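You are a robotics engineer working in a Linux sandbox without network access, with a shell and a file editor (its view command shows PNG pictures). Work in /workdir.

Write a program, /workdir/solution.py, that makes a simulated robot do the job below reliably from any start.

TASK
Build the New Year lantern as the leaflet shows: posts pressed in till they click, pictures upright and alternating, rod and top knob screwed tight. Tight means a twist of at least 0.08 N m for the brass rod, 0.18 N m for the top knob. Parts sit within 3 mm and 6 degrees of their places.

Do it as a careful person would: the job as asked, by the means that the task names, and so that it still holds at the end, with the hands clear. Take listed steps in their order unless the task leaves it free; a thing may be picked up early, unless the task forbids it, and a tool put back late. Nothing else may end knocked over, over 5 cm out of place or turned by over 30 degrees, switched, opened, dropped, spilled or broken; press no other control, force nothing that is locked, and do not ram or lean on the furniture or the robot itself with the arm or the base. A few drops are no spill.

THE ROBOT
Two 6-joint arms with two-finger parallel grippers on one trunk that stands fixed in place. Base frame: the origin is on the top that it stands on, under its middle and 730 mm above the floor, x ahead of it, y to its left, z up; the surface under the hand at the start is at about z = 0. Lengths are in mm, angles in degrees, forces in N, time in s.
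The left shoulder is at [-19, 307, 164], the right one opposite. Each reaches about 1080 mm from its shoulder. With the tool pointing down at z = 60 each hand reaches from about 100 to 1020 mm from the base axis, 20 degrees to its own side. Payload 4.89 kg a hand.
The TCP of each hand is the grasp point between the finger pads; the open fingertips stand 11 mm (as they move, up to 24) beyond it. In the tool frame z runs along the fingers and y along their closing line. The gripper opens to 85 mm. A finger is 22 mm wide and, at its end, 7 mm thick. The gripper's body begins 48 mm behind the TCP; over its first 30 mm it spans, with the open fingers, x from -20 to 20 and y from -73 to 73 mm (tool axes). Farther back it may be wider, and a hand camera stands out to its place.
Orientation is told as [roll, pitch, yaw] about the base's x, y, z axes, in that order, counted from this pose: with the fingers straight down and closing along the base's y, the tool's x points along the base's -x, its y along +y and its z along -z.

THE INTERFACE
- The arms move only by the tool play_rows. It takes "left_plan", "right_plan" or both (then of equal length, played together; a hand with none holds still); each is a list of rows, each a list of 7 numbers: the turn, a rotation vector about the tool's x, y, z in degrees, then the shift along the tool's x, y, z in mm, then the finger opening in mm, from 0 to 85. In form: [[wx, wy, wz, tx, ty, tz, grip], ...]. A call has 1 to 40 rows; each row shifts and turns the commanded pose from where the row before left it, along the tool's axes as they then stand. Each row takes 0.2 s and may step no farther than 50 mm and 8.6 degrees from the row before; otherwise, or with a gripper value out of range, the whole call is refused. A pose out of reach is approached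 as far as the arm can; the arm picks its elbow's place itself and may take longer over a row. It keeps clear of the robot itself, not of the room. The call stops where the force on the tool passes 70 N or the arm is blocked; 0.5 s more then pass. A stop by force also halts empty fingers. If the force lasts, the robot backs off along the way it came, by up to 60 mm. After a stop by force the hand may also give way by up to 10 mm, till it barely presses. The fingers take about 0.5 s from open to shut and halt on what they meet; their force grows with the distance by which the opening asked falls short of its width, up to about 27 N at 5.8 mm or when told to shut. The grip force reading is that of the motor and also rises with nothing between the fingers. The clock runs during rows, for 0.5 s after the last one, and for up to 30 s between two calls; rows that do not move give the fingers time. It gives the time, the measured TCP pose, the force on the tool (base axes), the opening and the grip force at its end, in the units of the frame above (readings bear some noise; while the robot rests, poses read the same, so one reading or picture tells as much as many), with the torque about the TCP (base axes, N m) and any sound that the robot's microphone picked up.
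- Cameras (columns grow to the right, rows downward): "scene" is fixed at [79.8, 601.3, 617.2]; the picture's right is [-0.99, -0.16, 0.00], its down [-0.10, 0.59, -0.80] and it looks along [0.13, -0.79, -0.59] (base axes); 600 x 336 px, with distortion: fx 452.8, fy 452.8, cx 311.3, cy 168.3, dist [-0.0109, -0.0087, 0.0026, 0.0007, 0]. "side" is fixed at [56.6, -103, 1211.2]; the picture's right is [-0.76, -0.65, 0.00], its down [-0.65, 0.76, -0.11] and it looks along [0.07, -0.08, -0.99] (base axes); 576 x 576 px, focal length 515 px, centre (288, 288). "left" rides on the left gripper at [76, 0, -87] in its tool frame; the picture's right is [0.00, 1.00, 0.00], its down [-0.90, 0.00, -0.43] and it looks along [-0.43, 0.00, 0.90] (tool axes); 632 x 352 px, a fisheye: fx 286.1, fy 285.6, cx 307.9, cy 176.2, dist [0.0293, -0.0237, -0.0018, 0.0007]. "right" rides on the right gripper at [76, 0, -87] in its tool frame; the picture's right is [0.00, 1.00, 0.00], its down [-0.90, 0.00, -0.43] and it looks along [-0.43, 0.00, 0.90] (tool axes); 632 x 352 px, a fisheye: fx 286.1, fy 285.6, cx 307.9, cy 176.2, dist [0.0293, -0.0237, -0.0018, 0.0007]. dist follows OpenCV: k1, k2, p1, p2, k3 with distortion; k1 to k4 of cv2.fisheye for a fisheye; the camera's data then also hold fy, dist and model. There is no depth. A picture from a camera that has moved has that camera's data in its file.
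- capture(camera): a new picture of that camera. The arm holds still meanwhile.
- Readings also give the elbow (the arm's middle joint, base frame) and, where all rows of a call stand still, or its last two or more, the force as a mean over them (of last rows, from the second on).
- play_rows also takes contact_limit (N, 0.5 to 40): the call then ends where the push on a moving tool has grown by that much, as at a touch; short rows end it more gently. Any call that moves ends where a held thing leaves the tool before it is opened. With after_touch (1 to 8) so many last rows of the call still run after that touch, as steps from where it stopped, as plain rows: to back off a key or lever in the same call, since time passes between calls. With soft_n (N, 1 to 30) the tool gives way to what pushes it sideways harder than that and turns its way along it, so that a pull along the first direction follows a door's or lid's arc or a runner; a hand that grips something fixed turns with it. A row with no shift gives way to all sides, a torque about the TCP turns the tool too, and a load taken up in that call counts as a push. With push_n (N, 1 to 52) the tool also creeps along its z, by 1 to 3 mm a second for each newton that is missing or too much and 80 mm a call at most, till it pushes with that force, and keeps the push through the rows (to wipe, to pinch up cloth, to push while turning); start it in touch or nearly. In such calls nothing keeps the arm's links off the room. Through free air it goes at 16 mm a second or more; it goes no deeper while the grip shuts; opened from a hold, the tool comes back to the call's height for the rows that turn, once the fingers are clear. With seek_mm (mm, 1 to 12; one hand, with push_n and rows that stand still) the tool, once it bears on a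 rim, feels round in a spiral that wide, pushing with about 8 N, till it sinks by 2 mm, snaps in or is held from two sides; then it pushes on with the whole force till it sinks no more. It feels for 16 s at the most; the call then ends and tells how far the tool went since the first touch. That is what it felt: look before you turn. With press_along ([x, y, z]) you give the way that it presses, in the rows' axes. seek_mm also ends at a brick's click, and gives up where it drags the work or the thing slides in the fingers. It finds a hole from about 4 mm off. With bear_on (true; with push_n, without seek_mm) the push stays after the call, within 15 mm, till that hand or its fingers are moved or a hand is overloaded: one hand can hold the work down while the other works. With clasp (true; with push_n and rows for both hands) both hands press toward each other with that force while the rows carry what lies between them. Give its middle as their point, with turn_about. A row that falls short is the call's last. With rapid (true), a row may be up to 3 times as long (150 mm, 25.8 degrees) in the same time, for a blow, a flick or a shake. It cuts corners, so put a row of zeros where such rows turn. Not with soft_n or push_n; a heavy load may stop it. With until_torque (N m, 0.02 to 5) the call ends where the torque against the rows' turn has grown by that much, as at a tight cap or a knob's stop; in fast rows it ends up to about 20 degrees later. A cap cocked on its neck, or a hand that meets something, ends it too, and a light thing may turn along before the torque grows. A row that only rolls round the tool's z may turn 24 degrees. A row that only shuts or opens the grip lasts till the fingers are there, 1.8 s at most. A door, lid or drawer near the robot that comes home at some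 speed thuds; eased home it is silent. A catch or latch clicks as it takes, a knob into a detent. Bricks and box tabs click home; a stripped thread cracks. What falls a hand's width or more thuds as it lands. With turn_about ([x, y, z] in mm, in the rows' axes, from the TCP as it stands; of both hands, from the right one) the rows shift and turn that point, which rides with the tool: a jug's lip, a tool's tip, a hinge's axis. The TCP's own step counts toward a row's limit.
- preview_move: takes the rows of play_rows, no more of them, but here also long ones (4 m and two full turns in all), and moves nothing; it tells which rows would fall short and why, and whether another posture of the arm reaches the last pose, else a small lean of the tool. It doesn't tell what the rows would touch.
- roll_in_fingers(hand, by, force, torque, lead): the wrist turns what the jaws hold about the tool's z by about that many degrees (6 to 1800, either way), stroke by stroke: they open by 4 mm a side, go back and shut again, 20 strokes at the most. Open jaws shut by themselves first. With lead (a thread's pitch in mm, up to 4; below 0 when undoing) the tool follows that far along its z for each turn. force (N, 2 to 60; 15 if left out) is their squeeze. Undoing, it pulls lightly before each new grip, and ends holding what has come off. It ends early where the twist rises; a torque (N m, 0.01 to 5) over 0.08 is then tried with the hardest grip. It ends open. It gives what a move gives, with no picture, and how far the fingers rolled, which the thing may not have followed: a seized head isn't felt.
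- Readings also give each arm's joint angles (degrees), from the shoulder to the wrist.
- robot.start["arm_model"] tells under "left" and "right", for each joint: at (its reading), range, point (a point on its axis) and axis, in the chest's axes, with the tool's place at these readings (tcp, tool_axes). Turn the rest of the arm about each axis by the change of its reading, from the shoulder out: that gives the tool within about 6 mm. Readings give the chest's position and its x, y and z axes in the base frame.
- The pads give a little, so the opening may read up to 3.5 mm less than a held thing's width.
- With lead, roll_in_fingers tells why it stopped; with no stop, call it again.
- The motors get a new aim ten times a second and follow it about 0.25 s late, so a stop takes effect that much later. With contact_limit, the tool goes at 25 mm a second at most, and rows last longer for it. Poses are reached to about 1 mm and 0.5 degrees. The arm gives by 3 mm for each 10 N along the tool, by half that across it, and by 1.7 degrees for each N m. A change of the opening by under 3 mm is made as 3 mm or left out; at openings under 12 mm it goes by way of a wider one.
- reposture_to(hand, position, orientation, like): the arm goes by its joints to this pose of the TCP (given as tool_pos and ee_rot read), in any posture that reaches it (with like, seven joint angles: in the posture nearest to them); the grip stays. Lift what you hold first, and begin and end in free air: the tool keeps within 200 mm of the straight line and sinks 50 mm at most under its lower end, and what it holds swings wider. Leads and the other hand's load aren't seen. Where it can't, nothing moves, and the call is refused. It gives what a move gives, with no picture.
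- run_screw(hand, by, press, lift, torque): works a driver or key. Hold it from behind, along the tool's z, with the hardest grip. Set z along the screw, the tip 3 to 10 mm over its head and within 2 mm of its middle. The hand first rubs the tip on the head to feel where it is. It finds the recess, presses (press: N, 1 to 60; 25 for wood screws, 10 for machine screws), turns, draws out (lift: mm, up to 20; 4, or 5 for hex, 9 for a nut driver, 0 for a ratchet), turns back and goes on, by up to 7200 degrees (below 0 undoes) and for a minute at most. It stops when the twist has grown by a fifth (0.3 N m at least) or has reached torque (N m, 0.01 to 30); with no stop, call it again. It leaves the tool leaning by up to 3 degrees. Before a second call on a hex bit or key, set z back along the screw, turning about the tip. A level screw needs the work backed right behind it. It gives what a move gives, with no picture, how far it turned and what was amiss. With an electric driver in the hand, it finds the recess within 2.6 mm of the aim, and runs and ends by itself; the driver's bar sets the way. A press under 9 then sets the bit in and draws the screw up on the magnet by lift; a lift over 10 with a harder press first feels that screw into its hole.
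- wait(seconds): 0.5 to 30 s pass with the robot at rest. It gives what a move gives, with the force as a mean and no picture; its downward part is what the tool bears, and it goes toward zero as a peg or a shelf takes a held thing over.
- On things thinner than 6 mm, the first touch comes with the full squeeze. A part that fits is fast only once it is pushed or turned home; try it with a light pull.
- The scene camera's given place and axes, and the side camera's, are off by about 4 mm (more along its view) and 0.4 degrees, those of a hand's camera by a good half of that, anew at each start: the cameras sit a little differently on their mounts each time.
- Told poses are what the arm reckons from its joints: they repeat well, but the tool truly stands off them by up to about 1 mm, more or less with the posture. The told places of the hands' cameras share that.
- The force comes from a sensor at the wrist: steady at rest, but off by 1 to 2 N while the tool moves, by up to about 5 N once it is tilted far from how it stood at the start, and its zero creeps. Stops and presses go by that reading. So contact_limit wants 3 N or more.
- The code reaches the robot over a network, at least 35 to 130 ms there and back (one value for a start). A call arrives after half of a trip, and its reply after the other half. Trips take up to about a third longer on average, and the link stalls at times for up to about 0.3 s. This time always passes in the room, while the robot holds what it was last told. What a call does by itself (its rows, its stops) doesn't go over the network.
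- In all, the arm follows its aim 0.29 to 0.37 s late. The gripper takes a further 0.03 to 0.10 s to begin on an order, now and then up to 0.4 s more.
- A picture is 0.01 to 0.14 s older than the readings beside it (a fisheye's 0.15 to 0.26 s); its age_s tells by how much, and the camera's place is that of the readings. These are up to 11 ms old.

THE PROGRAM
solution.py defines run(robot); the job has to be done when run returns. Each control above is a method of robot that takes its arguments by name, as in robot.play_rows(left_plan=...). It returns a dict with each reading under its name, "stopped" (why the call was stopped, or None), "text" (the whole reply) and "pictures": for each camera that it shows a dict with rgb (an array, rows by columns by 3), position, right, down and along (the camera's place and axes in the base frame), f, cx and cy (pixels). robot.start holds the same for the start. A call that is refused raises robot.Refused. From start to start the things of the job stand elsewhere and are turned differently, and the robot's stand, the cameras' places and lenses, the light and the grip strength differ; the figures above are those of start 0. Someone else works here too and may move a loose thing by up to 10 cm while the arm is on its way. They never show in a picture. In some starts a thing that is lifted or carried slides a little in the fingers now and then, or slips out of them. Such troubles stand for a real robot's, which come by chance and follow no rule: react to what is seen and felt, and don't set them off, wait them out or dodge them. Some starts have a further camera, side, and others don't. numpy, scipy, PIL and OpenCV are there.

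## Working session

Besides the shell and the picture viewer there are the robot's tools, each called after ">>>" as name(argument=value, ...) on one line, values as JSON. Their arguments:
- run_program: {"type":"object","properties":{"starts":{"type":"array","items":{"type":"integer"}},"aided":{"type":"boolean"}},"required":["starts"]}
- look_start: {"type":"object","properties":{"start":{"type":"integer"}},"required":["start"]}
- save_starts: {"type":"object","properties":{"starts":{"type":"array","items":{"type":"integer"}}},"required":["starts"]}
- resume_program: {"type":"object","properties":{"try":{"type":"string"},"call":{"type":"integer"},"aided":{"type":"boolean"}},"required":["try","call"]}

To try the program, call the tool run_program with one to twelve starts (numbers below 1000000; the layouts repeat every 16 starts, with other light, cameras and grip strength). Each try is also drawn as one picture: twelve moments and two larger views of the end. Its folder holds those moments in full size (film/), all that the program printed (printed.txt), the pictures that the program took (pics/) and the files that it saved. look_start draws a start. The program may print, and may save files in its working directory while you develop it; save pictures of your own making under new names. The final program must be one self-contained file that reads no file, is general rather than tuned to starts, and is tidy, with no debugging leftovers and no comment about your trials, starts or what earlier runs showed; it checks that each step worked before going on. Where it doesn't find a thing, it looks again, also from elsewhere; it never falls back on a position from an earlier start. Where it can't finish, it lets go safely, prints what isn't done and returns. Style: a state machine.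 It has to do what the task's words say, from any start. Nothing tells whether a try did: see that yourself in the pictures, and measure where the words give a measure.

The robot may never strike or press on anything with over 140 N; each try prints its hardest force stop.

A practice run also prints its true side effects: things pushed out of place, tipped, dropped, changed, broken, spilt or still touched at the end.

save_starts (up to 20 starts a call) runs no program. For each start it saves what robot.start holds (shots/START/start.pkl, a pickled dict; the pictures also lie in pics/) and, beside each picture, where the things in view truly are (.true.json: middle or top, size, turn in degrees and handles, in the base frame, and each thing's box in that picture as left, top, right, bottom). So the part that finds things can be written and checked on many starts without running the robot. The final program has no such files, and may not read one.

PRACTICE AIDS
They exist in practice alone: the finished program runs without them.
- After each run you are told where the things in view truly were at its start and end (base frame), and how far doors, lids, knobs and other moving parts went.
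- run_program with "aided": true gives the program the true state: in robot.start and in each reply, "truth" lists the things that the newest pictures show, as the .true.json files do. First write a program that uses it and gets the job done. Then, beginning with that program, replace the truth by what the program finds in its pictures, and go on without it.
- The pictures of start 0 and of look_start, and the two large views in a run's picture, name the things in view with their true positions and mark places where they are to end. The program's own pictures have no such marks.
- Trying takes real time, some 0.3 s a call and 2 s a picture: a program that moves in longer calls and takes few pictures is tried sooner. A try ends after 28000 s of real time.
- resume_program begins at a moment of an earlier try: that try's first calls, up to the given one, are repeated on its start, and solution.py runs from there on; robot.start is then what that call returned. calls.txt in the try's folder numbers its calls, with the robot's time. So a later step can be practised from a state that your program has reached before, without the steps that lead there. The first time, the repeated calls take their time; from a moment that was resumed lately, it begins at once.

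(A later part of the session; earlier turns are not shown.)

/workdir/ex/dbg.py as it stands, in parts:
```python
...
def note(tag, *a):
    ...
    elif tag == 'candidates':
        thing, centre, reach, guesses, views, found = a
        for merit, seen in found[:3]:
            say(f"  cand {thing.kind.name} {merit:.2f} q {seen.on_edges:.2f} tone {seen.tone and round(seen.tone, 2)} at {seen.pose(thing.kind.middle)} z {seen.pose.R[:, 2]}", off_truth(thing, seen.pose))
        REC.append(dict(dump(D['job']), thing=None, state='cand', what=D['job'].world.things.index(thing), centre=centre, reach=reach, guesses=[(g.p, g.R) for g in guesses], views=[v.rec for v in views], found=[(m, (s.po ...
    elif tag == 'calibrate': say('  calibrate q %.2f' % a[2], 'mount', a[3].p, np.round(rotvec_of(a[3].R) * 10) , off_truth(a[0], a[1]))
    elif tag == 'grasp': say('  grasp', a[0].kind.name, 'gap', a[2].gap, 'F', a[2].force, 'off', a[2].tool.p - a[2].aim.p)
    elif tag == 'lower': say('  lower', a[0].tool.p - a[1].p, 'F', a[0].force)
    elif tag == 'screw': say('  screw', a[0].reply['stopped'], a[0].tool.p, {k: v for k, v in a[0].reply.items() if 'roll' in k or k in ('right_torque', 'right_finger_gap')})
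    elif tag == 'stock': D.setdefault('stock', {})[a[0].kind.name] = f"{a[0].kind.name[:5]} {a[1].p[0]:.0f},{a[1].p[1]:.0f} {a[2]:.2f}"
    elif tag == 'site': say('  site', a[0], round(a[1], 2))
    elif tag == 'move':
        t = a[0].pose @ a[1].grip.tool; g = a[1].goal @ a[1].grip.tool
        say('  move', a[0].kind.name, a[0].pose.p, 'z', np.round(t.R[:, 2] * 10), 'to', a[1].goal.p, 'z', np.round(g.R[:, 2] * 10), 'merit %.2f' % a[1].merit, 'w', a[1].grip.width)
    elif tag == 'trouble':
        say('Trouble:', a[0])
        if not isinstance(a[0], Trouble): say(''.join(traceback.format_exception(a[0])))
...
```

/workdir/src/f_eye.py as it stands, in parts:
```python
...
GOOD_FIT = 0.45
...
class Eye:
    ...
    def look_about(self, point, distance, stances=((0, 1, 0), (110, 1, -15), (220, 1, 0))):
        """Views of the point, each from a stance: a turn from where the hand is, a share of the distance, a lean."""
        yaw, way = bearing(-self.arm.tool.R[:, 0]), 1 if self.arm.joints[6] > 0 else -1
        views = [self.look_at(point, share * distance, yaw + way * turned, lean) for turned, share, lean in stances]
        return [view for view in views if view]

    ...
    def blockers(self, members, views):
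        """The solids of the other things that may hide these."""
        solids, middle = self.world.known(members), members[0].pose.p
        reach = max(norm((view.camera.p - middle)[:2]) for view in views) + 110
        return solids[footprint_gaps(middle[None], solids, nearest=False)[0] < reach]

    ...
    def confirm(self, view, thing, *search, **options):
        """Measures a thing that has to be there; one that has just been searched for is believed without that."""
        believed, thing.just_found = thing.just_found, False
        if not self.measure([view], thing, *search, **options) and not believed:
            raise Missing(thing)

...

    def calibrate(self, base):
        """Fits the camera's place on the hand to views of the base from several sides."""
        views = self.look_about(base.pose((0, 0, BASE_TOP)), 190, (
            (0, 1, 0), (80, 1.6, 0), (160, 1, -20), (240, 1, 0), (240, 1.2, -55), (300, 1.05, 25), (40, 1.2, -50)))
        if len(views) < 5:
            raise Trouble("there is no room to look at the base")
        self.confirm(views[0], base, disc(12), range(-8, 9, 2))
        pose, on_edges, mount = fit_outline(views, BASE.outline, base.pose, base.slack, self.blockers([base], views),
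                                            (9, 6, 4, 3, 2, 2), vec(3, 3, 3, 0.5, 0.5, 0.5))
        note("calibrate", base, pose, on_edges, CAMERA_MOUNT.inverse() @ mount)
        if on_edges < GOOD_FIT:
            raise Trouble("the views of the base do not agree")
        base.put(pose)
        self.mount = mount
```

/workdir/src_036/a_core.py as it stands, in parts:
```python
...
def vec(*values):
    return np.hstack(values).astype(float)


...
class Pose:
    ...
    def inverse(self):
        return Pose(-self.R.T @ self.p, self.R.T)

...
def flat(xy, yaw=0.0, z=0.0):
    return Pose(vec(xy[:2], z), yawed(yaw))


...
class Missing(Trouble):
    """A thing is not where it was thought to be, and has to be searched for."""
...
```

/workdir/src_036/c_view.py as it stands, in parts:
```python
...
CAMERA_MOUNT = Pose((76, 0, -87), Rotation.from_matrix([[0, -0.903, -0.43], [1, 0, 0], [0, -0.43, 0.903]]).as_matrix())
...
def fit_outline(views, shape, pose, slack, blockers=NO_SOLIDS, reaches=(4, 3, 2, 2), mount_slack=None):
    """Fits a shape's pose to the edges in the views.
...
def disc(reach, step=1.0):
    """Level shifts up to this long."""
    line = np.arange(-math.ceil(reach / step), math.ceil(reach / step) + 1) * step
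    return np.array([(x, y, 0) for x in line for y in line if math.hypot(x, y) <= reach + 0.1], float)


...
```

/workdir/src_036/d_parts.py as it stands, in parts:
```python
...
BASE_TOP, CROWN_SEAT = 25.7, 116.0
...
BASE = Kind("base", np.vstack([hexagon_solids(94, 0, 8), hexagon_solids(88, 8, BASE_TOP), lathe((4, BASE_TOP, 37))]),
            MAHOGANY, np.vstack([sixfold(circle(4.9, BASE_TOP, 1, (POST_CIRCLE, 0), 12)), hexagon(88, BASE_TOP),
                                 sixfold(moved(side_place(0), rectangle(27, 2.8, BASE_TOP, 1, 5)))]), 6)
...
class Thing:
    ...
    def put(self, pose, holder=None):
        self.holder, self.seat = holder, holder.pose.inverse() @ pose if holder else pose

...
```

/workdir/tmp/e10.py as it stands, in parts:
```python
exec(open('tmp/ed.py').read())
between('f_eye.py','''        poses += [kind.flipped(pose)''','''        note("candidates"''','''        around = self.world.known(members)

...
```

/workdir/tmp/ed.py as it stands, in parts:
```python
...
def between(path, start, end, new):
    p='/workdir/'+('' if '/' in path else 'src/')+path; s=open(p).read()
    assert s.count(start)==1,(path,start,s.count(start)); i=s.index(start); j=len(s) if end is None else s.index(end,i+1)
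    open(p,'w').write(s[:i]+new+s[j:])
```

```bash
cd /workdir && cat src/d_parts.py
```

```text
# ---------------------------------------------------------------- the parts

def lathe(*steps):
    """Solids for stacked cylinders, each given as radius, bottom and top."""
    return np.vstack([solid((0, 0), top, radius, bottom=bottom) for radius, bottom, top in steps])


def solids_at(pose, solids):
    """Solids of an upright thing, in the frame that its pose is given in."""
    out = solids.copy()
    out[:, :2] = solids[:, :2] @ pose.R[:2, :2].T + pose.p[:2]
    out[:, 2:4] = solids[:, 2:4] @ pose.R[:2, :2].T
    out[:, 7:] += pose.p[2]
    return out


def point_gaps(points, solids):
    points = np.reshape(points, (-1, 3))
    return solid_gaps(np.c_[points, np.zeros(len(points))], solids).min(1)


def footprint_gaps(points, solids, nearest=True):
    """Level distances from the points to the solids, or to the nearest of them."""
    gaps = solid_gaps(np.c_[points[:, :2], np.zeros((len(points), 2))],
                      np.c_[solids[:, :7], np.tile((-1e3, 1e3), (len(solids), 1))])
    return gaps.min(1, initial=1e3) if nearest else gaps


def skin_of(block):
    """Points all over a solid's side."""
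    x, y, cos, sin, half_x, half_y, radius, bottom, top = block
    if radius > max(half_x, half_y):
        count = max(6, round(radius / 4))
        rim = radius * np.array([heading(360 * k / count)[:2] for k in range(count)])
    else:
        corners = np.array([(-1, -1), (1, -1), (1, 1), (-1, 1)]) * (half_x + radius, half_y + radius)
        rim = np.vstack([np.linspace(a, b, math.ceil(norm(b - a) / 27), endpoint=False)
                         for a, b in zip(corners, np.roll(corners, -1, 0))])
    rim = rim @ np.array([[cos, sin], [-sin, cos]]) + (x, y)
    levels = np.linspace(bottom, top, math.ceil((top - bottom) / 30) + 1)
    return np.vstack([np.c_[rim, np.full(len(rim), z)] for z in levels])


def box_edges(half_x, half_y, bottom, top, spacing=4.0):
    uprights = [segment((sx * half_x, sy * half_y, bottom), (sx * half_x, sy * half_y, top), (sx, sy, 0), 0, spacing)
                for sx in (-1, 1) for sy in (-1, 1)]
    return np.vstack([rectangle(half_x, half_y, z, 0, spacing) for z in (bottom, top)] + uprights)


def paint(**shares):
    return np.array([shares.get(colour, 0.0) for colour in COLOURS], np.float32)


ON_SIDE = np.array([[0.0, 0.0, -1.0], [0.0, 1.0, 0.0], [1.0, 0.0, 0.0]])
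ON_FACE = ON_SIDE @ yawed(-90)


class Kind:
    """A part's shape and look. Its own frame stands upright under its middle."""

    def __init__(self, name, blocks, colour, edges, fold=0, turned=()):
        self.name, self.blocks, self.colour, self.edges = name, blocks, colour, edges
        self.fold, self.turned = fold, turned
        self.skins = [skin_of(block) for block in blocks]
        self.skin = np.vstack(self.skins)
        self.core = np.vstack([0.85 * skin + 0.15 * skin.mean(0) for skin in self.skins])
        self.height = blocks[:, 8].max()
        self.middle = self.height / 2 * UP
        self.radius = np.linalg.norm(self.skin[:, :2], axis=1).max()
        self.lying = None
        if self.height > 2 * self.radius:
            self.lying = Pose((self.height / 2, 0, blocks[0, 5] if fold else self.radius), ON_FACE if fold else ON_SIDE)

    def resting(self, pose, within=3.0):
        """The exact pose of standing or lying on the table that this pose comes within so many mm and degrees of."""
        middle, slopes = pose(self.middle), np.degrees(np.arccos(np.clip(np.abs(pose.R[2]), 0, 1)))
        if pose.tilt < within:
            rest = flat(middle, pose.yaw)
        elif self.lying and (slopes[1] if self.fold else 90 - slopes[2]) < within:
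            rest = flat(middle, bearing(-pose.R[:, 2])) @ self.lying
        else:
            return None
        return rest if abs(rest(self.middle)[2] - middle[2]) < within else None

    def flipped(self, pose):
        return pose @ Pose(2 * self.middle, turn((180, 0, 0)))

    def outline(self, eye):
        """The edges that an eye at this place in the part's frame can see."""
        outline = np.vstack([self.edges] + [flanks(eye, *step) for step in self.turned])
        return outline[~hidden(outline[:, :3], eye, self.blocks)]


def turned_kind(name, colour, steps, *edges):
    return Kind(name, lathe(*steps), colour, np.vstack(edges), turned=[s for s in steps if s[2] - s[1] > 7])


def hexagon_solids(radius, bottom, top, inner=0.0):
    """Three boxes that fill a hexagon, or six that make a hexagonal frame."""
    apothem, within = radius * 0.866, inner * 0.866
    if not inner:
        return np.vstack([solid((0, 0), top, 0, (radius / 2, apothem), 60 * k, bottom) for k in range(3)])
    return np.vstack([solid((apothem + within) / 2 * heading(30 + 60 * k), top, 0,
                            (radius / 2, (apothem - within) / 2), 120 + 60 * k, bottom) for k in range(6)])


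def side_place(k, z=0.0):
    return flat(PANE_APOTHEM * heading(30 + 60 * k), 120 + 60 * k, z)


POST_CIRCLE, PANE_APOTHEM = 70.0, 60.6
BASE_TOP, CROWN_SEAT = 25.7, 116.0
MAHOGANY, BRASS = paint(dark=1, red=0.6, white=0.4), paint(gold=1)

BASE = Kind("base", np.vstack([hexagon_solids(94, 0, 8), hexagon_solids(88, 8, BASE_TOP), lathe((4, BASE_TOP, 37))]),
            MAHOGANY, np.vstack([sixfold(circle(4.9, BASE_TOP, 1, (POST_CIRCLE, 0), 12)), hexagon(88, BASE_TOP),
                                 sixfold(moved(side_place(0), rectangle(27, 2.8, BASE_TOP, 1, 5)))]), 6)
CROWN = Kind("crown", hexagon_solids(90, 0, 10, 50), MAHOGANY,
             np.vstack([sixfold(circle(5.7, 10, 0, (POST_CIRCLE, 0), 12)), hexagon(90, 10), hexagon(50, 10),
                        sixfold(moved(side_place(0), rectangle(27.5, 3.25, 10, 0, 5)))]), 6)
ROOF = Kind("roof", np.vstack([hexagon_solids(80, 0, 18), hexagon_solids(100, 18, 20), lathe((62, 20, 27), (38, 27, 35),
                                                                                          (16.5, 35, 56))]),
            paint(red=1, dark=0.3), np.vstack([hexagon(100, 20), circle(16.5, 56), circle(7.8, 56, 1)]), 6)
ROD = turned_kind("rod", BRASS, [(7, 0, 155), (4, 155, 175)], circle(7, 0), circle(7, 155), circle(3.3, 175, count=12))
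RING = turned_kind("light ring", paint(white=1, gold=0.6), [(29, 0, 10), (24, 10, 20)], circle(29, 0, count=40),
                   circle(29, 10, count=40), circle(23.8, 20, count=32), circle(7.8, 20, 1))
TUBE = turned_kind("shade tube", paint(gold=1, dark=0.3), [(27.5, 0, 70)], circle(27.5, 0, count=40),
                   circle(27.5, 70, count=40), circle(25, 70, count=40))
POST = turned_kind("post", paint(dark=1, red=0.6, gold=0.3), [(4.4, 0, 10), (7, 10, 101), (4, 101, 113), (2.6, 113, 117)],
                   circle(4, 0, count=12), circle(7, 10, count=16), circle(7, 101, count=16), circle(2.5, 117, count=8),
                   *[circle(7, z, count=16) for z in (18.3, 21.3, 89.3, 92.3)])
JADE = turned_kind("jade ring", paint(green=1), [(15, 0, 10)], circle(15, 0, count=32), circle(15, 10, count=32),
                   circle(4.9, 10, count=16))
KNOB = turned_kind("top knob", BRASS, [(13.7, 0, 16), (8.5, 16, 22), (4, 22, 28)], circle(13.7, 0, count=32),
                   circle(13.7, 16, count=32), circle(4, 28, count=16), circle(4.6, 0, 1, count=16))
PANE_EDGES = np.vstack([box_edges(26, 2, 0, 126, 6)] + [segment((x, -1, z), (x, 1, z), (x / 26, 0, 0), spacing=0.17)
                                                        for x in (-26, 26) for z in (0, 126)])
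BLOSSOM = Kind("blossom pane", solid((0, 0), 126, 0, (26, 2), bottom=0), paint(red=1, dark=0.7), PANE_EDGES, 2)
BAMBOO = Kind("bamboo pane", BLOSSOM.blocks, paint(cream=1, white=0.7, green=1), PANE_EDGES, 2)
PANES = (BLOSSOM, BAMBOO)
ON_EDGE = Pose((63, 0, 26), ON_SIDE)
# A pane's picture lies nearer to its top than to its bottom: it fills the last rows of these points, not the first.
PANE_FACE = np.array([(x, 0, z) for z in range(23, 104) for x in range(-19, 20, 2)], float)
# A post's top pin is longer than its foot, so the first points lie within it and the second ones beyond it.
PIN_TIP, PAST_FOOT = np.outer(np.arange(112.5, 116), UP), np.outer(np.arange(-5.0, -1.5), UP)
RACK_SLOTS = [flat((0, y), 0, 6) for y in (90, 54, 18, -18, -54, -90)]
RACK = Kind("rack", solid((0, 0), 30, 0, (31, 105), bottom=0), paint(wood=1),
            np.vstack([box_edges(31, 105, 0, 30, 5)] +
                      [segment((x, slot.p[1] + s * 2.5, 8), (x, slot.p[1] + s * 2.5, 30), (0, s, 0), 1)
                       for slot in RACK_SLOTS for s in (-1, 1) for x in (-31, 31)]), 2)
POST_HOLES = [flat((x, y), 0, 10) for y in (60, 20, -20) for x in (-21, 21)]
ROD_HOLE = flat((0, -62), 0, 5)
STAND = Kind("stand", solid((0, 0), 20, 0, (39, 85), bottom=0), paint(wood=1), box_edges(39, 85, 0, 20, 5), 1)


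class Thing:
    """A part, or a holder of parts, and where it is thought to be."""

    def __init__(self, kind, holder=None, seat=None):
        self.kind, self.holder, self.seat = kind, holder, seat
        self.just_found = False

    @property
    def pose(self):
        """Its pose in the base frame, or None while that is unknown."""
        if self.holder is None or self.seat is None:
            return self.seat
        return self.holder.pose and self.holder.pose @ self.seat

    @property
    def points(self):
        return self.pose(self.kind.skin)

    @property
    def slack(self):
        """How far each of its pose's six values may stray: along the table if it is level, else only a little."""
        plumb = np.abs(self.pose.R[2]) > 0.99999
        slack = vec(20 * ~plumb, 15 * plumb) if plumb.any() else np.full(6, 0.7)
        return slack * vec(np.ones(5), bool(self.kind.fold))

    def put(self, pose, holder=None):
        self.holder, self.seat = holder, holder.pose.inverse() @ pose if holder else pose

    def solids(self, pose=None):
        pose = pose or self.pose
        if pose.tilt < 3:
            return solids_at(pose, self.kind.blocks)
        boxes = []
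        for points in map(pose, self.kind.skins):
            centre, size, yaw = cv2.minAreaRect(points[:, :2].astype(np.float32))
            boxes.append(solid(centre, points[:, 2].max(), 0, vec(size) / 2, yaw, points[:, 2].min()))
        return np.vstack(boxes)
```

```bash
cd /workdir && grep -h "calibrate q" runs/03[3-7]*/log.txt /dev/null | wc -l; for d in runs/03[2-7]*; do [ -f $d/log.txt ] && echo $(basename $d) $(grep "calibrate q" $d/log.txt | tail -1 | cut -d']' -f2- | cut -c1-80); done | sort -t t -k3 -n | awk '!s[substr($1,5)]++'; cat runs/037_start42/pics/050_right.json; cat runs/037_start40/pics/000_right.json
```

```text
25
036_start19 calibrate q 0.90 mount [-2.5 2.4 3.1] [-2. 0. -1.] err [-0.6 0.3 -0.5] ya
036_start20 calibrate q 0.78 mount [1.7 0.6 2.7] [-5. 1. -2.] err [ 0.3 -0.2 -0.5] yaw -
036_start25 calibrate q 0.88 mount [-2.6 2.2 0.8] [-2. 1. 2.] err [-0.3 -0.3 -0.5] ya
036_start32 calibrate q 0.92 mount [-1.8 1.4 0.4] [-1. 2. -1.] err [-0.4 -0.2 -0.5] ya
036_start33 calibrate q 0.90 mount [-0.7 0.4 -1.7] [3. 3. 1.] err [-0.1 0.3 -0.5] yaw 0
036_start35 calibrate q 0.76 mount [ 0.7 -1.1 -4.4] [ 0. -2. -2.] err [-0.4 0.1 -0.5] ya
036_start36 calibrate q 0.84 mount [-1.6 0.5 -2.3] [-2. 2. -2.] err [ 0.2 -0.1 -0.5] ya
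036_start37 calibrate q 0.88 mount [-2.5 2. 0.4] [-1. 4. -0.] err [-0.5 0.3 -0.5] ya
036_start38 calibrate q 0.67 mount [ 2.1 0.5 -3.4] [ 1. -2. 2.] err [ 86.8 -23. -0.5]
036_start39 calibrate q 0.90 mount [-1.6 0.7 -3. ] [-1. -0. -0.] err [-0.4 -0.4 -0.5] ya
036_start40 calibrate q 0.72 mount [ 3.5 0.9 -0.9] [0. 3. 0.] err [-0.6 -0.1 -0.5] yaw -
036_start41 calibrate q 0.90 mount [-0.4 -0.5 -5.7] [-1. 0. -1.] err [-0.5 -0.4 -0.5] ya
037_start42
037_start43 calibrate q 0.91 mount [-0.6 0.9 -1.6] [-3. 1. -1.] err [-0.4 -0.4 -0.5] ya
037_start44 calibrate q 0.27 mount [-1.7 0.1 -5.3] [-4. 2. -1.] err [26.6 96. -0.5] ya
037_start45 calibrate q 0.81 mount [-0.4 0.6 4. ] [-2. 1. -0.] err [ 0. 0.8 -0.5] ya
037_start46 calibrate q 0.88 mount [-0.1 -0. -3.3] [-2. 0. 1.] err [ 0.3 -0.5 -0.5] ya
037_start47 calibrate q 0.89 mount [ 1.2 0.3 -0.4] [-4. -0. 3.] err [ 0. -0.1 -0.5] ya
037_start48 calibrate q 0.91 mount [-0.3 -0.7 -0.6] [-1. 2. 1.] err [-0.9 0.6 -0.5] ya
037_start49 calibrate q 0.77 mount [-0.7 2.3 -0.1] [-1. 5. -1.] err [ 1.1 0.1 -0.5] ya
037_start51 calibrate q 0.79 mount [0.6 0.4 2.2] [-3. -4. 1.] err [-0.1 -0.2 -0.5] yaw -
037_start52 calibrate q 0.74 mount [-1. -1.6 -1.1] [-2. 1. 1.] err [ 0.2 0.3 -0.5] ya
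{"position": [342.7, -501.2, 305.8], "right": [-0.7848, 0.6196, 0.0144], "down": [0.5798, 0.7423, -0.336], "along": [-0.2188, -0.2552, -0.9418], "f": 286.1, "cx": 307.9, "cy": 176.2, "fy": 285.6, "dist": [0.0293, -0.0237, -0.0018, 0.0007], "model": "fisheye", "age_s": 0.242}{"position": [297.5, -203.1, 254.0], "right": [0.0002, 1.0, 0.0015], "down": [0.9039, -0.0008, 0.4278], "along": [0.4278, 0.0012, -0.9039], "f": 286.1, "cx": 307.9, "cy": 176.2, "fy": 285.6, "dist": [0.0293, -0.0237, -0.0018, 0.0007], "model": "fisheye", "age_s": 0.185}
```

```bash
cd /workdir && cat tmp/rr.py; cat tmp/off.py | head -40; cat src/b_world.py | sed -n 150,307p
```

```text
exec(open('/workdir/tmp/off.py').read())
import json
def rundir(r): return f'/workdir/runs/{r}' if glob.glob(f'/workdir/runs/{r}') else sorted(glob.glob(f'/workdir/runs/{r}*'))[-1]
def recs(r): return pickle.load(open(rundir(r)+'/rec.pkl','rb'))
def restore(rec):
    class F: start=pickle.load(open('/workdir/shots/2/start.pkl','rb'))
    job=Job(F); W=job.world
    e=Rotation.from_matrix(rec['tool'][1]@TOOL_DOWN).as_euler('xyz',degrees=True)
    job.arm.reply=dict(F.start,**{'right_tool_pos':rec['tool'][0],'right_ee_rot':e,'right_joint angles':rec['q'],'right_finger_gap':rec['gap']}); job.arm.aim=job.arm.tool; job.arm.opening=rec['opening']
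    for t,(h,s) in zip(W.things,rec['things']):
        t.holder=None if h is None else job.arm if h=='arm' else W.things[h]; t.seat=s and Pose(*s)
        if h=='arm': job.arm.held=t
    W.clutter,W.fixed,job.table_edge=rec['clutter'],rec['fixed'],rec['edge']; job.tracks=rec.get('tracks',NO_SOLIDS); job.homes={W.things[k]:Pose(*p) for k,p in (rec['home'] or {}).items()}; job.eye.mount=Pose(*rec['mount'])
    return job
def picture(r,n,hand='right'):
    caps=[int(l.split()[0]) for l in open(rundir(r)+'/calls.txt') if 'capture' in l]; fs=sorted((f[:-4] for f in glob.glob(rundir(r)+'/pics/*.png') if '/000_' not in f),key=lambda f:int(f.split('/')[-1].split('_')[0]))
    f=fs[len(fs)-len(caps)+caps.index(n)]; j=json.load(open(f+'.json')); j['rgb']=cv2.imread(f+'.png')[...,::-1].copy(); return j
def recview(r,rec):
    v=View(picture(r,rec['pic']),Pose(*rec['tool']),rec['gap'],Pose(*rec['mount'])); v.hide(np.vstack([MAST,arm_bulk(rec['q'])])); return v
def overlay(r,rec,scale=2,alone=None,**k):
    job=restore(rec); th=job.world.things[rec['thing']]; v=recview(r,rec)
    mem=[th] if (rec['tone'] is not None if alone is None else alone) else [m for m in job.world.group(th) if m.pose]
    return draw(v,job.eye.shape_of(mem),Pose(*rec['pose']),scale,label=f"{rec['pic']} {th.kind.name} {rec['q_edges']:.2f}",**k)
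if sys.argv[0].endswith('rr.py'):
    r=sys.argv[1]; want=set(map(int,sys.argv[2:]))
    show([overlay(r,x) for x in recs(r) if x['thing'] is not None and x['pic'] in want],1600)
__name__='x'
exec(open('/workdir/tmp/sv2.py').read())
import time
LOG=[]
def note(*a): LOG.append(a)
class FR:
    def __init__(s,st,P):
        s.start=pickle.load(open(f'/workdir/shots/{st}/start.pkl','rb')); p=P[-1]; s.start['right_joint angles']=list(p['q']); s.start['left_joint angles']=list(p['ql'])
def mkview(p):
    v=View(p,Pose(*p['tool']),85,CAMERA_MOUNT); v.hide(np.vstack([MAST,arm_bulk(p['q']),arm_bulk(p['ql'])*(1,-1,1,1)])); return v
def truth(P):
    T={}
    for p in P:
        for t in p['truth']: T[(t['name'],tuple(t['centre']))]=t
    return list(T.values())
def stock(s,fresh=False):
    import os
    P=survey(s); job=Job(FR(s,P)); job.world.fixed=np.vstack([MAST,left_arm_balls(P[-1]['ql'])]); f=f'/workdir/tmp/stock{s}.pkl'
    if fresh or not os.path.exists(f):
        job.views=[mkview(p) for p in P]; job.take_stock(); pickle.dump(([(t.seat.p,t.seat.R) if t.seat else None for t in job.world.things],job.world.clutter,job.table_edge),open(f,'wb'))
    else:
        seats,job.world.clutter,job.table_edge=pickle.load(open(f,'rb'))
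        for t,q in zip(job.world.things,seats): t.seat=q and Pose(*q)
    return job,P
def mapimg(job,label='',k=0.25,extra=()):
    im=np.full((220,400,3),255,np.uint8); px=lambda x,y:(int((420-y)*k),int((780-x)*k))
    def dr(sol,col,fill):
        for x,y,c,s_,hx,hy,r,lo,hi in sol:
            if r>0: cv2.circle(im,px(x,y),max(1,int(r*k)),col(hi),fill)
            else:
                pts=np.array([px(x+a*hx*c-b*hy*s_,y+a*hx*s_+b*hy*c) for a,b in ((1,1),(1,-1),(-1,-1),(-1,1))])
                cv2.fillPoly(im,[pts],col(hi)) if fill<0 else cv2.polylines(im,[pts],True,col(hi))
    dr(job.world.clutter,lambda h:(int(max(0,230-h*.7)),)*3,-1); dr(job.world.known(),lambda h:(0,0,200) if h>80 else (200,80,0),1)
    for e in extra: dr(e,lambda h:(0,170,0),1)
    cv2.circle(im,px(60,-420),int(222*k),(0,160,255)); cv2.circle(im,px(60,-420),int(84*k),(0,160,255),-1); cv2.putText(im,label,(3,14),0,0.5,(0,0,255),2); cv2.rectangle(im,(0,0),(399,219),(0,0,0)); return im
    level = ends[1][0][2] - ends[0][0][2]
    options = [[]] + [rising(start, by + max(level, 0)) + rising(goal, by + max(-level, 0))[::-1]
                      for by in (0, 40, 90, 150, 220, 300)]
    options += [rising(start, out) + [tall(start), tall(goal)] + rising(goal, back)[::-1]
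                for out, back in itertools.product((150, 60, 0), repeat=2)]
    for growth in (vec(0.4, 0, 0), vec(0.12, 0, 0), 0.0):
        for via in options:
            if all(q is not None for q in via):
                legs = [(a, b) for a, b in zip([start] + via, via + [goal]) if np.abs(a - b).max() > 0.02]
                if all(clear(a, b, growth) for a, b in legs):
                    return [b for _, b in legs]
    return explore(start, goal, functools.partial(clear, growth=0.0), draw, tries)


def explore(start, goal, clear, draw, tries):
    """Grows a tree of short clear legs from both ends till they meet, then cuts the corners."""
    trees = [[[start]], [[goal]]]
    nearest = lambda tree, q: min(tree, key=lambda path: norm(path[-1] - q))
    for attempt in range(tries):
        mine, other = trees[attempt % 2], trees[1 - attempt % 2]
        aim = draw.uniform(JOINT_LOW, JOINT_HIGH) * 0.6 + 0.4 * (start + goal) / 2
        path = nearest(mine, aim)
        q = path[-1] + unit(aim - path[-1]) * draw.uniform(8, 40)
        if joints_for(tool_at(q)) is None or norm(joints_for(tool_at(q)) - q) > 1 or not clear(path[-1], q):
            continue
        mine.append(path + [q])
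        if clear(q, nearest(other, q)[-1]):
            whole = (mine[-1] + nearest(other, q)[::-1])[::1 - 2 * (attempt % 2)]
            kept = [0]
            while kept[-1] < len(whole) - 1:
                kept.append(next(k for k in range(len(whole) - 1, kept[-1], -1)
                                 if k == kept[-1] + 1 or clear(whole[kept[-1]], whole[k])))
            return [whole[k] for k in kept[1:]]
    return None


def read_tool(reply, hand):
    axes = Rotation.from_euler("xyz", reply[hand + "_ee_rot"], degrees=True).as_matrix()
    return Pose(reply[hand + "_tool_pos"], axes @ TOOL_DOWN)


def mirrored(pose):
    return Pose(MIRROR @ pose.p, MIRROR @ pose.R @ MIRROR)


def left_arm_balls(q):
    points, tool = chain(q)
    return np.vstack([PEDESTAL, arm_balls(points), placed(tool, hand_balls(85)[::2])]) * (1, -1, 1, 1)


class Arm:
    """Drives the right arm along paths that are checked against the world."""

    def __init__(self, robot, world):
        self.robot, self.world = robot, world
        self.reply = robot.start
        self.aim = self.tool
        self.opening = min(self.gap, 85.0)
        self.held, self.grip, self.least_gap = None, None, 0.0
        self.snapped = False

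    @property
    def tool(self):
        return read_tool(self.reply, "right")

    pose = tool

    @property
    def joints(self):
        return vec(self.reply["right_joint angles"])

    @property
    def gap(self):
        return float(self.reply["right_finger_gap"])

    @property
    def force(self):
        return vec(self.reply["right_contact_force"])

    def room(self):
        if self.held:
            return self.world.room_holding(self.held, self.held.seat, self.gap)
        return self.world.room(self.gap, hand_balls(self.opening)[len(HAND_BODY):])

    def reposture(self, hand, q):
        """Moves either arm by its joints, through free air."""
        tool = mirrored(tool_at(q)) if hand == "left" else tool_at(q)
        angles = Rotation.from_matrix(tool.R @ TOOL_DOWN).as_euler("xyz", degrees=True)
        self.reply = self.robot.reposture_to(hand=hand, position=tool.p.tolist(), orientation=angles.tolist(),
                                             like=q.tolist())
        self.aim = self.tool if hand == "right" else self.aim

    def rows_through(self, poses):
        rows, last = [], self.aim
        for pose in poses:
            step = last.inverse() @ pose
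            rows.append([*map(float, rotvec_of(step.R)), *map(float, step.p), float(self.opening)])
            last = pose
        return rows

    def play(self, poses, **options):
        """Plays rows through these poses; tells whether the tool got to the last one."""
        for first in range(0, len(poses), 40):
            part = poses[first:first + 40]
            self.reply = self.robot.play_rows(right_plan=self.rows_through(part), **options)
            self.snapped |= "heard: snap" in self.reply["text"]
            note("play", self)
            if self.held and self.gap < self.least_gap:
                thing, self.held, self.aim = self.held, None, self.tool
                thing.put(thing.pose - thing.points[:, 2].min() * UP)
                self.set_fingers(self.grip.opening)
                raise Missing(thing, "slipped out of the fingers")
            off, twisted = self.tool.gap_to(part[-1])
            arrived = not self.reply["stopped"] and off < 2.5 + 0.02 * self.aim.gap_to(part[-1])[0] and twisted < 2
            self.aim = part[-1].towards(self.tool, 0.3) if arrived and "push_n" not in options else self.tool
            if not arrived:
                return False
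        return True

    def line(self, goal, mm=ROW_MM, degrees=ROW_DEG, **options):
        off, twisted = self.aim.gap_to(goal)
        count = max(1, math.ceil(max(off / mm, twisted / degrees)))
        return self.play([self.aim.towards(goal, s) for s in eased(count + 2 * (count > 1))], **options)

    def shift(self, by, mm=ROW_MM, **options):
        return self.line(self.aim + by, mm, **options)

    def ease(self, goal):
        """Goes to a near pose slowly, and no farther than to a touch."""
        if not self.line(goal, 5, 2, contact_limit=7):
            raise Trouble("something is in the way")

    def settle(self, goal, within=0.4):
        """Goes to a near pose, and again till the reading agrees with it sideways."""
        self.ease(goal)
        for attempt in range(3):
            if norm((self.tool.p - goal.p)[:2]) < within * (1 + attempt / 2):
                return
            self.play([goal + 1.5 * UP, goal])

    def set_fingers(self, opening):
        self.opening = float(np.clip(opening, 0, 85))
        self.play([self.aim] * 2)

    def follow(self, waypoints):
        poses = []
        for a, b in zip([self.joints] + waypoints, waypoints):
            count = joint_steps(a, b, ROW_MM - 4, ROW_DEG - 0.6)
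            poses += [tool_at(a + (b - a) * s) for s in eased(count + 2 * (count > 1))]
        return self.play(poses)

    def travel(self, goal):
        q = joints_for(goal)
        waypoints = None if q is None else find_route(self.joints, q, self.room())
        if waypoints is None:
            raise Trouble("no clear way for the arm")
        if not self.follow(waypoints):
            raise Trouble("the arm did not get through")
```

```bash
cd /workdir && for d in runs/036* runs/037*; do echo $d; grep -B3 -h "screw" $d/log.txt | grep -E "screw|stop" | cut -c1-150 | head -4; done | sed "s/'right_torque'//; s/'right_finger_gap'//" | head -120
```

```text
runs/036_start19
[91 240s]   stop: stopped in row 7 (right hand): LIM F [-1.4 -0.8  0.5] p [ 424.9 -360.7  175.5]
[92 301s]   screw None [ 422.9 -360.7  171. ] {: [0.05, -0.08, -0.01], : 21.6, 'fingers rolled': 1060.0}
[93 369s]   screw None [ 421.9 -360.1  167.1] {: [0.03, -0.1, -0.02], : 21.6, 'fingers rolled': 1080.0}
[94 389s]   screw the twist at the wrist rose to the torque asked for [ 421.9 -360.   166.7] {: [0.02, -0.15, -0.01], 
runs/036_start20
[121 446s]   stop: stopped in row 7 (right hand): LIM F [0.1 0.1 1.5] p [ 410.6 -301.4  176.8]
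[122 509s]   screw None [ 411.  -301.   171.9] {: [-0.03, -0.08, 0.0], : 21.6, 'fingers rolled': 1060.0}
[123 569s]   screw None [ 410.7 -302.3  169.4] {: [-0.04, -0.04, -0.01], : 21.6, 'fingers rolled': 900.0}
[124 602s]   screw the twist at the wrist rose to the torque asked for [ 408.9 -301.6  168.2] {: [-0.06, 0.07, -0.01], 'right_finger_gap
runs/036_start25
[68 182s]   stop: stopped in row 6 (right hand): LIM F [-1.7 -0.4 -0.1] p [ 424.3 -361.6  177.2]
[69 243s]   screw None [ 423.  -361.3  174.6] {: [0.07, -0.02, 0.0], : 21.6, 'fingers rolled': 1050.0}
[70 311s]   screw None [ 421.9 -359.9  173.4] {: [0.0, 0.0, -0.01], : 21.6, 'fingers rolled': 1080.0}
[71 373s]   screw None [ 422.  -359.6  169.2] {: [-0.01, -0.03, -0.04], : 21.6, 'fingers rolled': 475.0}
runs/036_start32
[83 237s]   stop: stopped in row 7 (right hand): LIM F [-0.9 -0.8  0.3] p [ 601.9 -528.7  176.9]
[84 299s]   screw None [ 601.7 -529.7  172.4] {: [0.03, 0.0, 0.01], : 21.5, 'fingers rolled': 1040.0}
[85 358s]   screw None [ 601.2 -529.6  167.9] {: [0.1, -0.1, 0.01], : 21.5, 'fingers rolled': 910.0}
[86 391s]   screw the twist at the wrist rose to the torque asked for [ 600.9 -528.4  166.8] {: [0.09, -0.17, 0.01], :
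runs/036_start33
[122 356s]   stop: stopped in row 7 (right hand): LIM F [-0.4  0.8  0.8] p [ 419.8 -359.6  177.3]
[123 417s]   screw None [ 419.3 -360.   172.1] {: [-0.14, -0.02, -0.01], : 21.6, 'fingers rolled': 1050.0}
[124 477s]   screw None [ 418.7 -359.7  168.3] {: [-0.17, 0.04, 0.01], : 21.6, 'fingers rolled': 900.0}
[125 509s]   screw the twist at the wrist rose to the torque asked for [ 418.  -359.3  166.3] {: [-0.14, -0.01, -0.01], 'right_finger_ga
runs/036_start35
[77 224s]   stop: stopped in row 7 (right hand): LIM F [1.  0.9 0.2] p [ 415.9 -360.   176.7]
[78 287s]   screw None [ 415.3 -359.4  172.1] {: [-0.03, 0.03, -0.02], : 21.7, 'fingers rolled': 1060.0}
[79 348s]   screw None [ 416.9 -358.4  168.4] {: [-0.03, -0.04, -0.03], : 21.7, 'fingers rolled': 900.0}
[80 380s]   screw the twist at the wrist rose to the torque asked for [ 415.7 -358.2  166.6] {: [0.02, 0.02, -0.01], :
runs/036_start36
[68 202s]   stop: stopped in row 7 (right hand): LIM F [ 0.7 -0.7  0.3] p [ 409.6 -312.   176.2]
[69 264s]   screw None [ 407.4 -312.3  171.6] {: [0.04, -0.04, 0.02], : 21.8, 'fingers rolled': 1060.0}
[70 324s]   screw None [ 407.  -313.   168.8] {: [0.09, 0.05, 0.02], : 21.8, 'fingers rolled': 900.0}
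[71 356s]   screw the twist at the wrist rose to the torque asked for [ 406.7 -312.9  167.7] {: [0.06, 0.0, 0.01], : 2
runs/036_start37
[97 295s]   stop: stopped in row 7 (right hand): LIM F [-0.5  2.  -0.2] p [ 408.8 -528.4  177.6]
[98 354s]   screw None [ 405.9 -528.5  172.6] {: [-0.13, -0.04, -0.03], : 21.8, 'fingers rolled': 1040.0}
[99 422s]   screw None [ 405.4 -528.4  167.8] {: [-0.09, -0.07, 0.0], : 21.8, 'fingers rolled': 1080.0}
[100 442s]   screw the twist at the wrist rose to the torque asked for [ 405.5 -528.2  167.3] {: [-0.19, -0.06, 0.0], 
runs/036_start38
[92 315s]   screw None [ 341.4 -408.2  172.2] {: [0.02, -0.06, -0.01], : 21.5, 'fingers rolled': 1050.0}
[93 383s]   screw None [ 341.1 -407.4  167.4] {: [-0.01, -0.09, -0.03], : 21.5, 'fingers rolled': 1080.0}
[94 403s]   screw the twist at the wrist rose to the torque asked for [ 341.1 -406.7  167. ] {: [-0.03, -0.07, -0.01], 'right_finger_gap
runs/036_start39
[85 222s]   stop: stopped in row 7 (right hand): LIM F [ 0.4 -0.6  0.2] p [ 551.9 -527.4  176.5]
[86 282s]   screw None [ 545.8 -524.1  173.2] {: [-0.01, 0.02, 0.02], : 22.0, 'fingers rolled': 1050.0}
[87 351s]   screw None [ 544.5 -524.8  171.3] {: [-0.1, 0.04, 0.01], : 22.0, 'fingers rolled': 1080.0}
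[88 371s]   screw the twist at the wrist rose to the torque asked for [ 544.1 -525.4  170.5] {: [0.03, 0.04, 0.01], : 
runs/036_start40
[78 211s]   stop: stopped in row 7 (right hand): LIM F [-0.6 -0.5  0.1] p [ 408.6 -324.   177.1]
[79 273s]   screw None [ 408.1 -324.8  172.7] {: [-0.04, 0.01, 0.01], : 21.8, 'fingers rolled': 1060.0}
[80 332s]   screw None [ 409.4 -326.4  169.6] {: [-0.12, -0.06, -0.01], : 21.8, 'fingers rolled': 900.0}
[81 364s]   screw the twist at the wrist rose to the torque asked for [ 408.6 -326.4  168.9] {: [-0.07, 0.09, 0.01], :
runs/036_start41
[68 244s]   screw None [ 393.1 -276.7  173.5] {: [0.0, 0.11, 0.0], : 21.6, 'fingers rolled': 1050.0}
[69 314s]   screw None [ 393.1 -276.1  169. ] {: [0.02, 0.15, -0.02], : 21.6, 'fingers rolled': 1080.0}
[70 334s]   screw the twist at the wrist rose to the torque asked for [ 393.1 -276.1  168.6] {: [-0.01, 0.12, 0.0], : 
[375 1102s]   stop: stopped in row 6 (right hand): LIM F [ 0.9  0.5 -3.1] p [ 392.5 -276.   226.2]
runs/037_start38
[77 210s]   stop: stopped in row 7 (right hand): LIM F [-2.1  0.1  0.2] p [ 433.5 -432.7  177.1]
[78 272s]   screw None [ 432.8 -430.9  171.8] {: [0.01, -0.02, -0.02], : 21.5, 'fingers rolled': 1060.0}
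[79 331s]   screw None [ 433.4 -429.9  169.1] {: [0.0, -0.05, 0.0], : 21.5, 'fingers rolled': 890.0}
[80 362s]   screw the twist at the wrist rose to the torque asked for [ 432.5 -429.1  167.8] {: [-0.01, -0.06, -0.01], 'right_finger_gap
runs/037_start40
[76 211s]   stop: stopped in row 7 (right hand): LIM F [1.1 2.3 0.1] p [ 409.3 -324.9  176.4]
[77 272s]   screw None [ 405.8 -325.2  171.7] {: [-0.03, -0.02, 0.01], : 21.8, 'fingers rolled': 1060.0}
[78 332s]   screw None [ 406.1 -324.9  167.8] {: [-0.11, -0.01, -0.02], : 21.8, 'fingers rolled': 900.0}
[79 364s]   screw the twist at the wrist rose to the torque asked for [ 406.4 -325.4  166.8] {: [-0.03, 0.03, 0.02], :
runs/037_start42
runs/037_start43
[78 214s]   stop: stopped in row 7 (right hand): LIM F [-0.3 -0.8  0.5] p [ 408.4 -540.9  176.8]
[79 276s]   screw None [ 405.7 -542.   171.6] {: [-0.02, 0.05, -0.02], : 21.7, 'fingers rolled': 1050.0}
[80 336s]   screw None [ 408.3 -542.7  167.4] {: [0.01, -0.04, -0.03], : 21.7, 'fingers rolled': 900.0}
[81 369s]   screw the twist at the wrist rose to the torque asked for [ 407.2 -542.3  166. ] {: [0.03, -0.03, -0.02], 
runs/037_start44
runs/037_start45
[78 212s]   stop: stopped in row 7 (right hand): LIM F [1.1 0.7 0.5] p [ 434.5 -457.8  177.4]
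[79 273s]   screw None [ 432.8 -458.6  172.7] {: [-0.09, 0.1, -0.01], : 21.6, 'fingers rolled': 1050.0}
[80 333s]   screw None [ 433.1 -458.   169.3] {: [-0.01, 0.08, -0.01], : 21.6, 'fingers rolled': 900.0}
[81 365s]   screw the twist at the wrist rose to the torque asked for [ 432.6 -458.   167.7] {: [0.06, 0.21, -0.02], :
runs/037_start46
[131 362s]   stop: stopped in row 7 (right hand): LIM F [ 0.1 -0.5  0.5] p [ 420.3 -480.1  176.9]
[132 425s]   screw None [ 419.9 -476.6  171.7] {: [-0.04, -0.04, -0.02], : 21.8, 'fingers rolled': 1050.0}
[133 485s]   screw None [ 420.3 -475.2  168.4] {: [0.15, -0.08, -0.02], : 21.8, 'fingers rolled': 900.0}
runs/037_start47
runs/037_start48
[82 221s]   stop: stopped in row 7 (right hand): LIM F [ 0.9 -0.5  0.8] p [ 599.1 -527.1  177. ]
[83 282s]   screw None [ 595.8 -526.7  173.3] {: [0.0, -0.04, 0.0], : 21.6, 'fingers rolled': 1040.0}
[84 352s]   screw None [ 594.5 -527.3  168.9] {: [-0.05, -0.01, -0.01], : 21.6, 'fingers rolled': 1080.0}
[85 373s]   screw the twist at the wrist rose to the torque asked for [ 594.4 -527.2  168.5] {: [-0.03, 0.0, 0.0], : 2
runs/037_start49
[79 224s]   stop: stopped in row 7 (right hand): LIM F [-1.3  0.8  0.6] p [ 422.7 -360.8  177.8]
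[80 285s]   screw None [ 421.9 -361.9  175.4] {: [0.01, -0.01, -0.03], : 21.6, 'fingers rolled': 1050.0}
[81 346s]   screw None [ 421.  -362.5  171.4] {: [0.0, 0.02, -0.01], : 21.6, 'fingers rolled': 900.0}
[82 378s]   screw the twist at the wrist rose to the torque asked for [ 420.3 -361.5  169.2] {: [0.01, 0.02, -0.03], :
runs/037_start51
[77 277s]   screw None [ 422.5 -361.   172.1] {: [-0.04, -0.04, 0.01], : 21.6, 'fingers rolled': 1060.0}
[78 344s]   screw None [ 421.1 -360.   168.1] {: [0.03, -0.05, 0.01], : 21.6, 'fingers rolled': 1080.0}
[79 364s]   screw the twist at the wrist rose to the torque asked for [ 421.1 -359.7  168.4] {: [0.01, -0.04, 0.0], : 
runs/037_start52
```

```bash
cd /workdir && cat > tmp/e1.py <<'E'
exec(open('tmp/ed.py').read())
between('f_eye.py', '    def calibrate(self, base):', '        self.mount = mount', '''    def align(self, views, base):
        """Fits the camera's place on the hand to views of the base, which stands on the table."""
        self.confirm(views[0], base, disc(16, 1.25), range(-8, 9, 2), slack=vec(8, 8, 6, 0, 0, 8))
        base.put(flat(base.pose.p, base.pose.yaw))
        pose, on_edges, mount = fit_outline(views, BASE.outline, base.pose, base.slack, self.blockers([base], views),
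                                            (9, 9, 6, 4, 3, 2, 2), vec(3, 3, 4, 0.5, 0.5, 0.5))
        note("calibrate", base, pose, on_edges, CAMERA_MOUNT.inverse() @ mount)
        if on_edges < GOOD_FIT:
            raise Missing(base)
        base.put(pose)
        self.mount = mount

    def calibrate(self, base):
        """Looks at the base from all round and aligns the camera; tells whether there was room for enough views."""
        self.arm.opening = 85.0
        views = self.look_about(base.pose((0, 0, BASE_TOP)), 190, (
            (0, 1, 0), (80, 1.6, 0), (160, 1, -20), (240, 1, 0), (240, 1.2, -55), (300, 1.05, 25), (40, 1.2, -50)))
        if len(views) > 1:
            self.align(views, base)
        return len(views) > 4
''')
E
cat tmp/ed.py; grep -n "def flat" -A4 src/a_core.py; cp -r src src_037; python tmp/e1.py; tail -32 src/f_eye.py
```

```text
def sub(path, *pairs):
    p='/workdir/'+('' if '/' in path else 'src/')+path; s=open(p).read()
    for a,b in zip(pairs[::2],pairs[1::2]):
        assert s.count(a)==1, (path, s.count(a), a[:80])
        s=s.replace(a,b)
    open(p,'w').write(s)
def between(path, start, end, new):
    p='/workdir/'+('' if '/' in path else 'src/')+path; s=open(p).read()
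    assert s.count(start)==1,(path,start,s.count(start)); i=s.index(start); j=len(s) if end is None else s.index(end,i+1)
    open(p,'w').write(s[:i]+new+s[j:])
100:def flat(xy, yaw=0.0, z=0.0):
101-    return Pose(vec(xy[:2], z), yawed(yaw))
102-
103-
104-class Trouble(Exception):

    def settle_on(self, views, thing):
        """Lays a roughly placed thing on its edges in several far views."""
        members = self.world.group(thing)
        shape, blockers = self.shape_of(members), self.world.known(members)
        views = sorted((view for view in views if view.shows(view.pixels(thing.pose(thing.kind.skin))).mean() > 0.6),
                       key=lambda view: norm(view.camera.p - thing.pose.p))[:4]
        if views:
            pose = search_outline(views, shape, thing.pose, disc(18, 2), range(-10, 11, 2), blockers)
            thing.put(fit_outline(views, shape, pose, thing.slack, blockers, (3, 2))[0])

    def align(self, views, base):
        """Fits the camera's place on the hand to views of the base, which stands on the table."""
        self.confirm(views[0], base, disc(16, 1.25), range(-8, 9, 2), slack=vec(8, 8, 6, 0, 0, 8))
        base.put(flat(base.pose.p, base.pose.yaw))
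        pose, on_edges, mount = fit_outline(views, BASE.outline, base.pose, base.slack, self.blockers([base], views),
                                            (9, 9, 6, 4, 3, 2, 2), vec(3, 3, 4, 0.5, 0.5, 0.5))
        note("calibrate", base, pose, on_edges, CAMERA_MOUNT.inverse() @ mount)
        if on_edges < GOOD_FIT:
            raise Missing(base)
        base.put(pose)
        self.mount = mount

    def calibrate(self, base):
        """Looks at the base from all round and aligns the camera; tells whether there was room for enough views."""
        self.arm.opening = 85.0
        views = self.look_about(base.pose((0, 0, BASE_TOP)), 190, (
            (0, 1, 0), (80, 1.6, 0), (160, 1, -20), (240, 1, 0), (240, 1.2, -55), (300, 1.05, 25), (40, 1.2, -50)))
        if len(views) > 1:
            self.align(views, base)
        return len(views) > 4
        self.mount = mount
```

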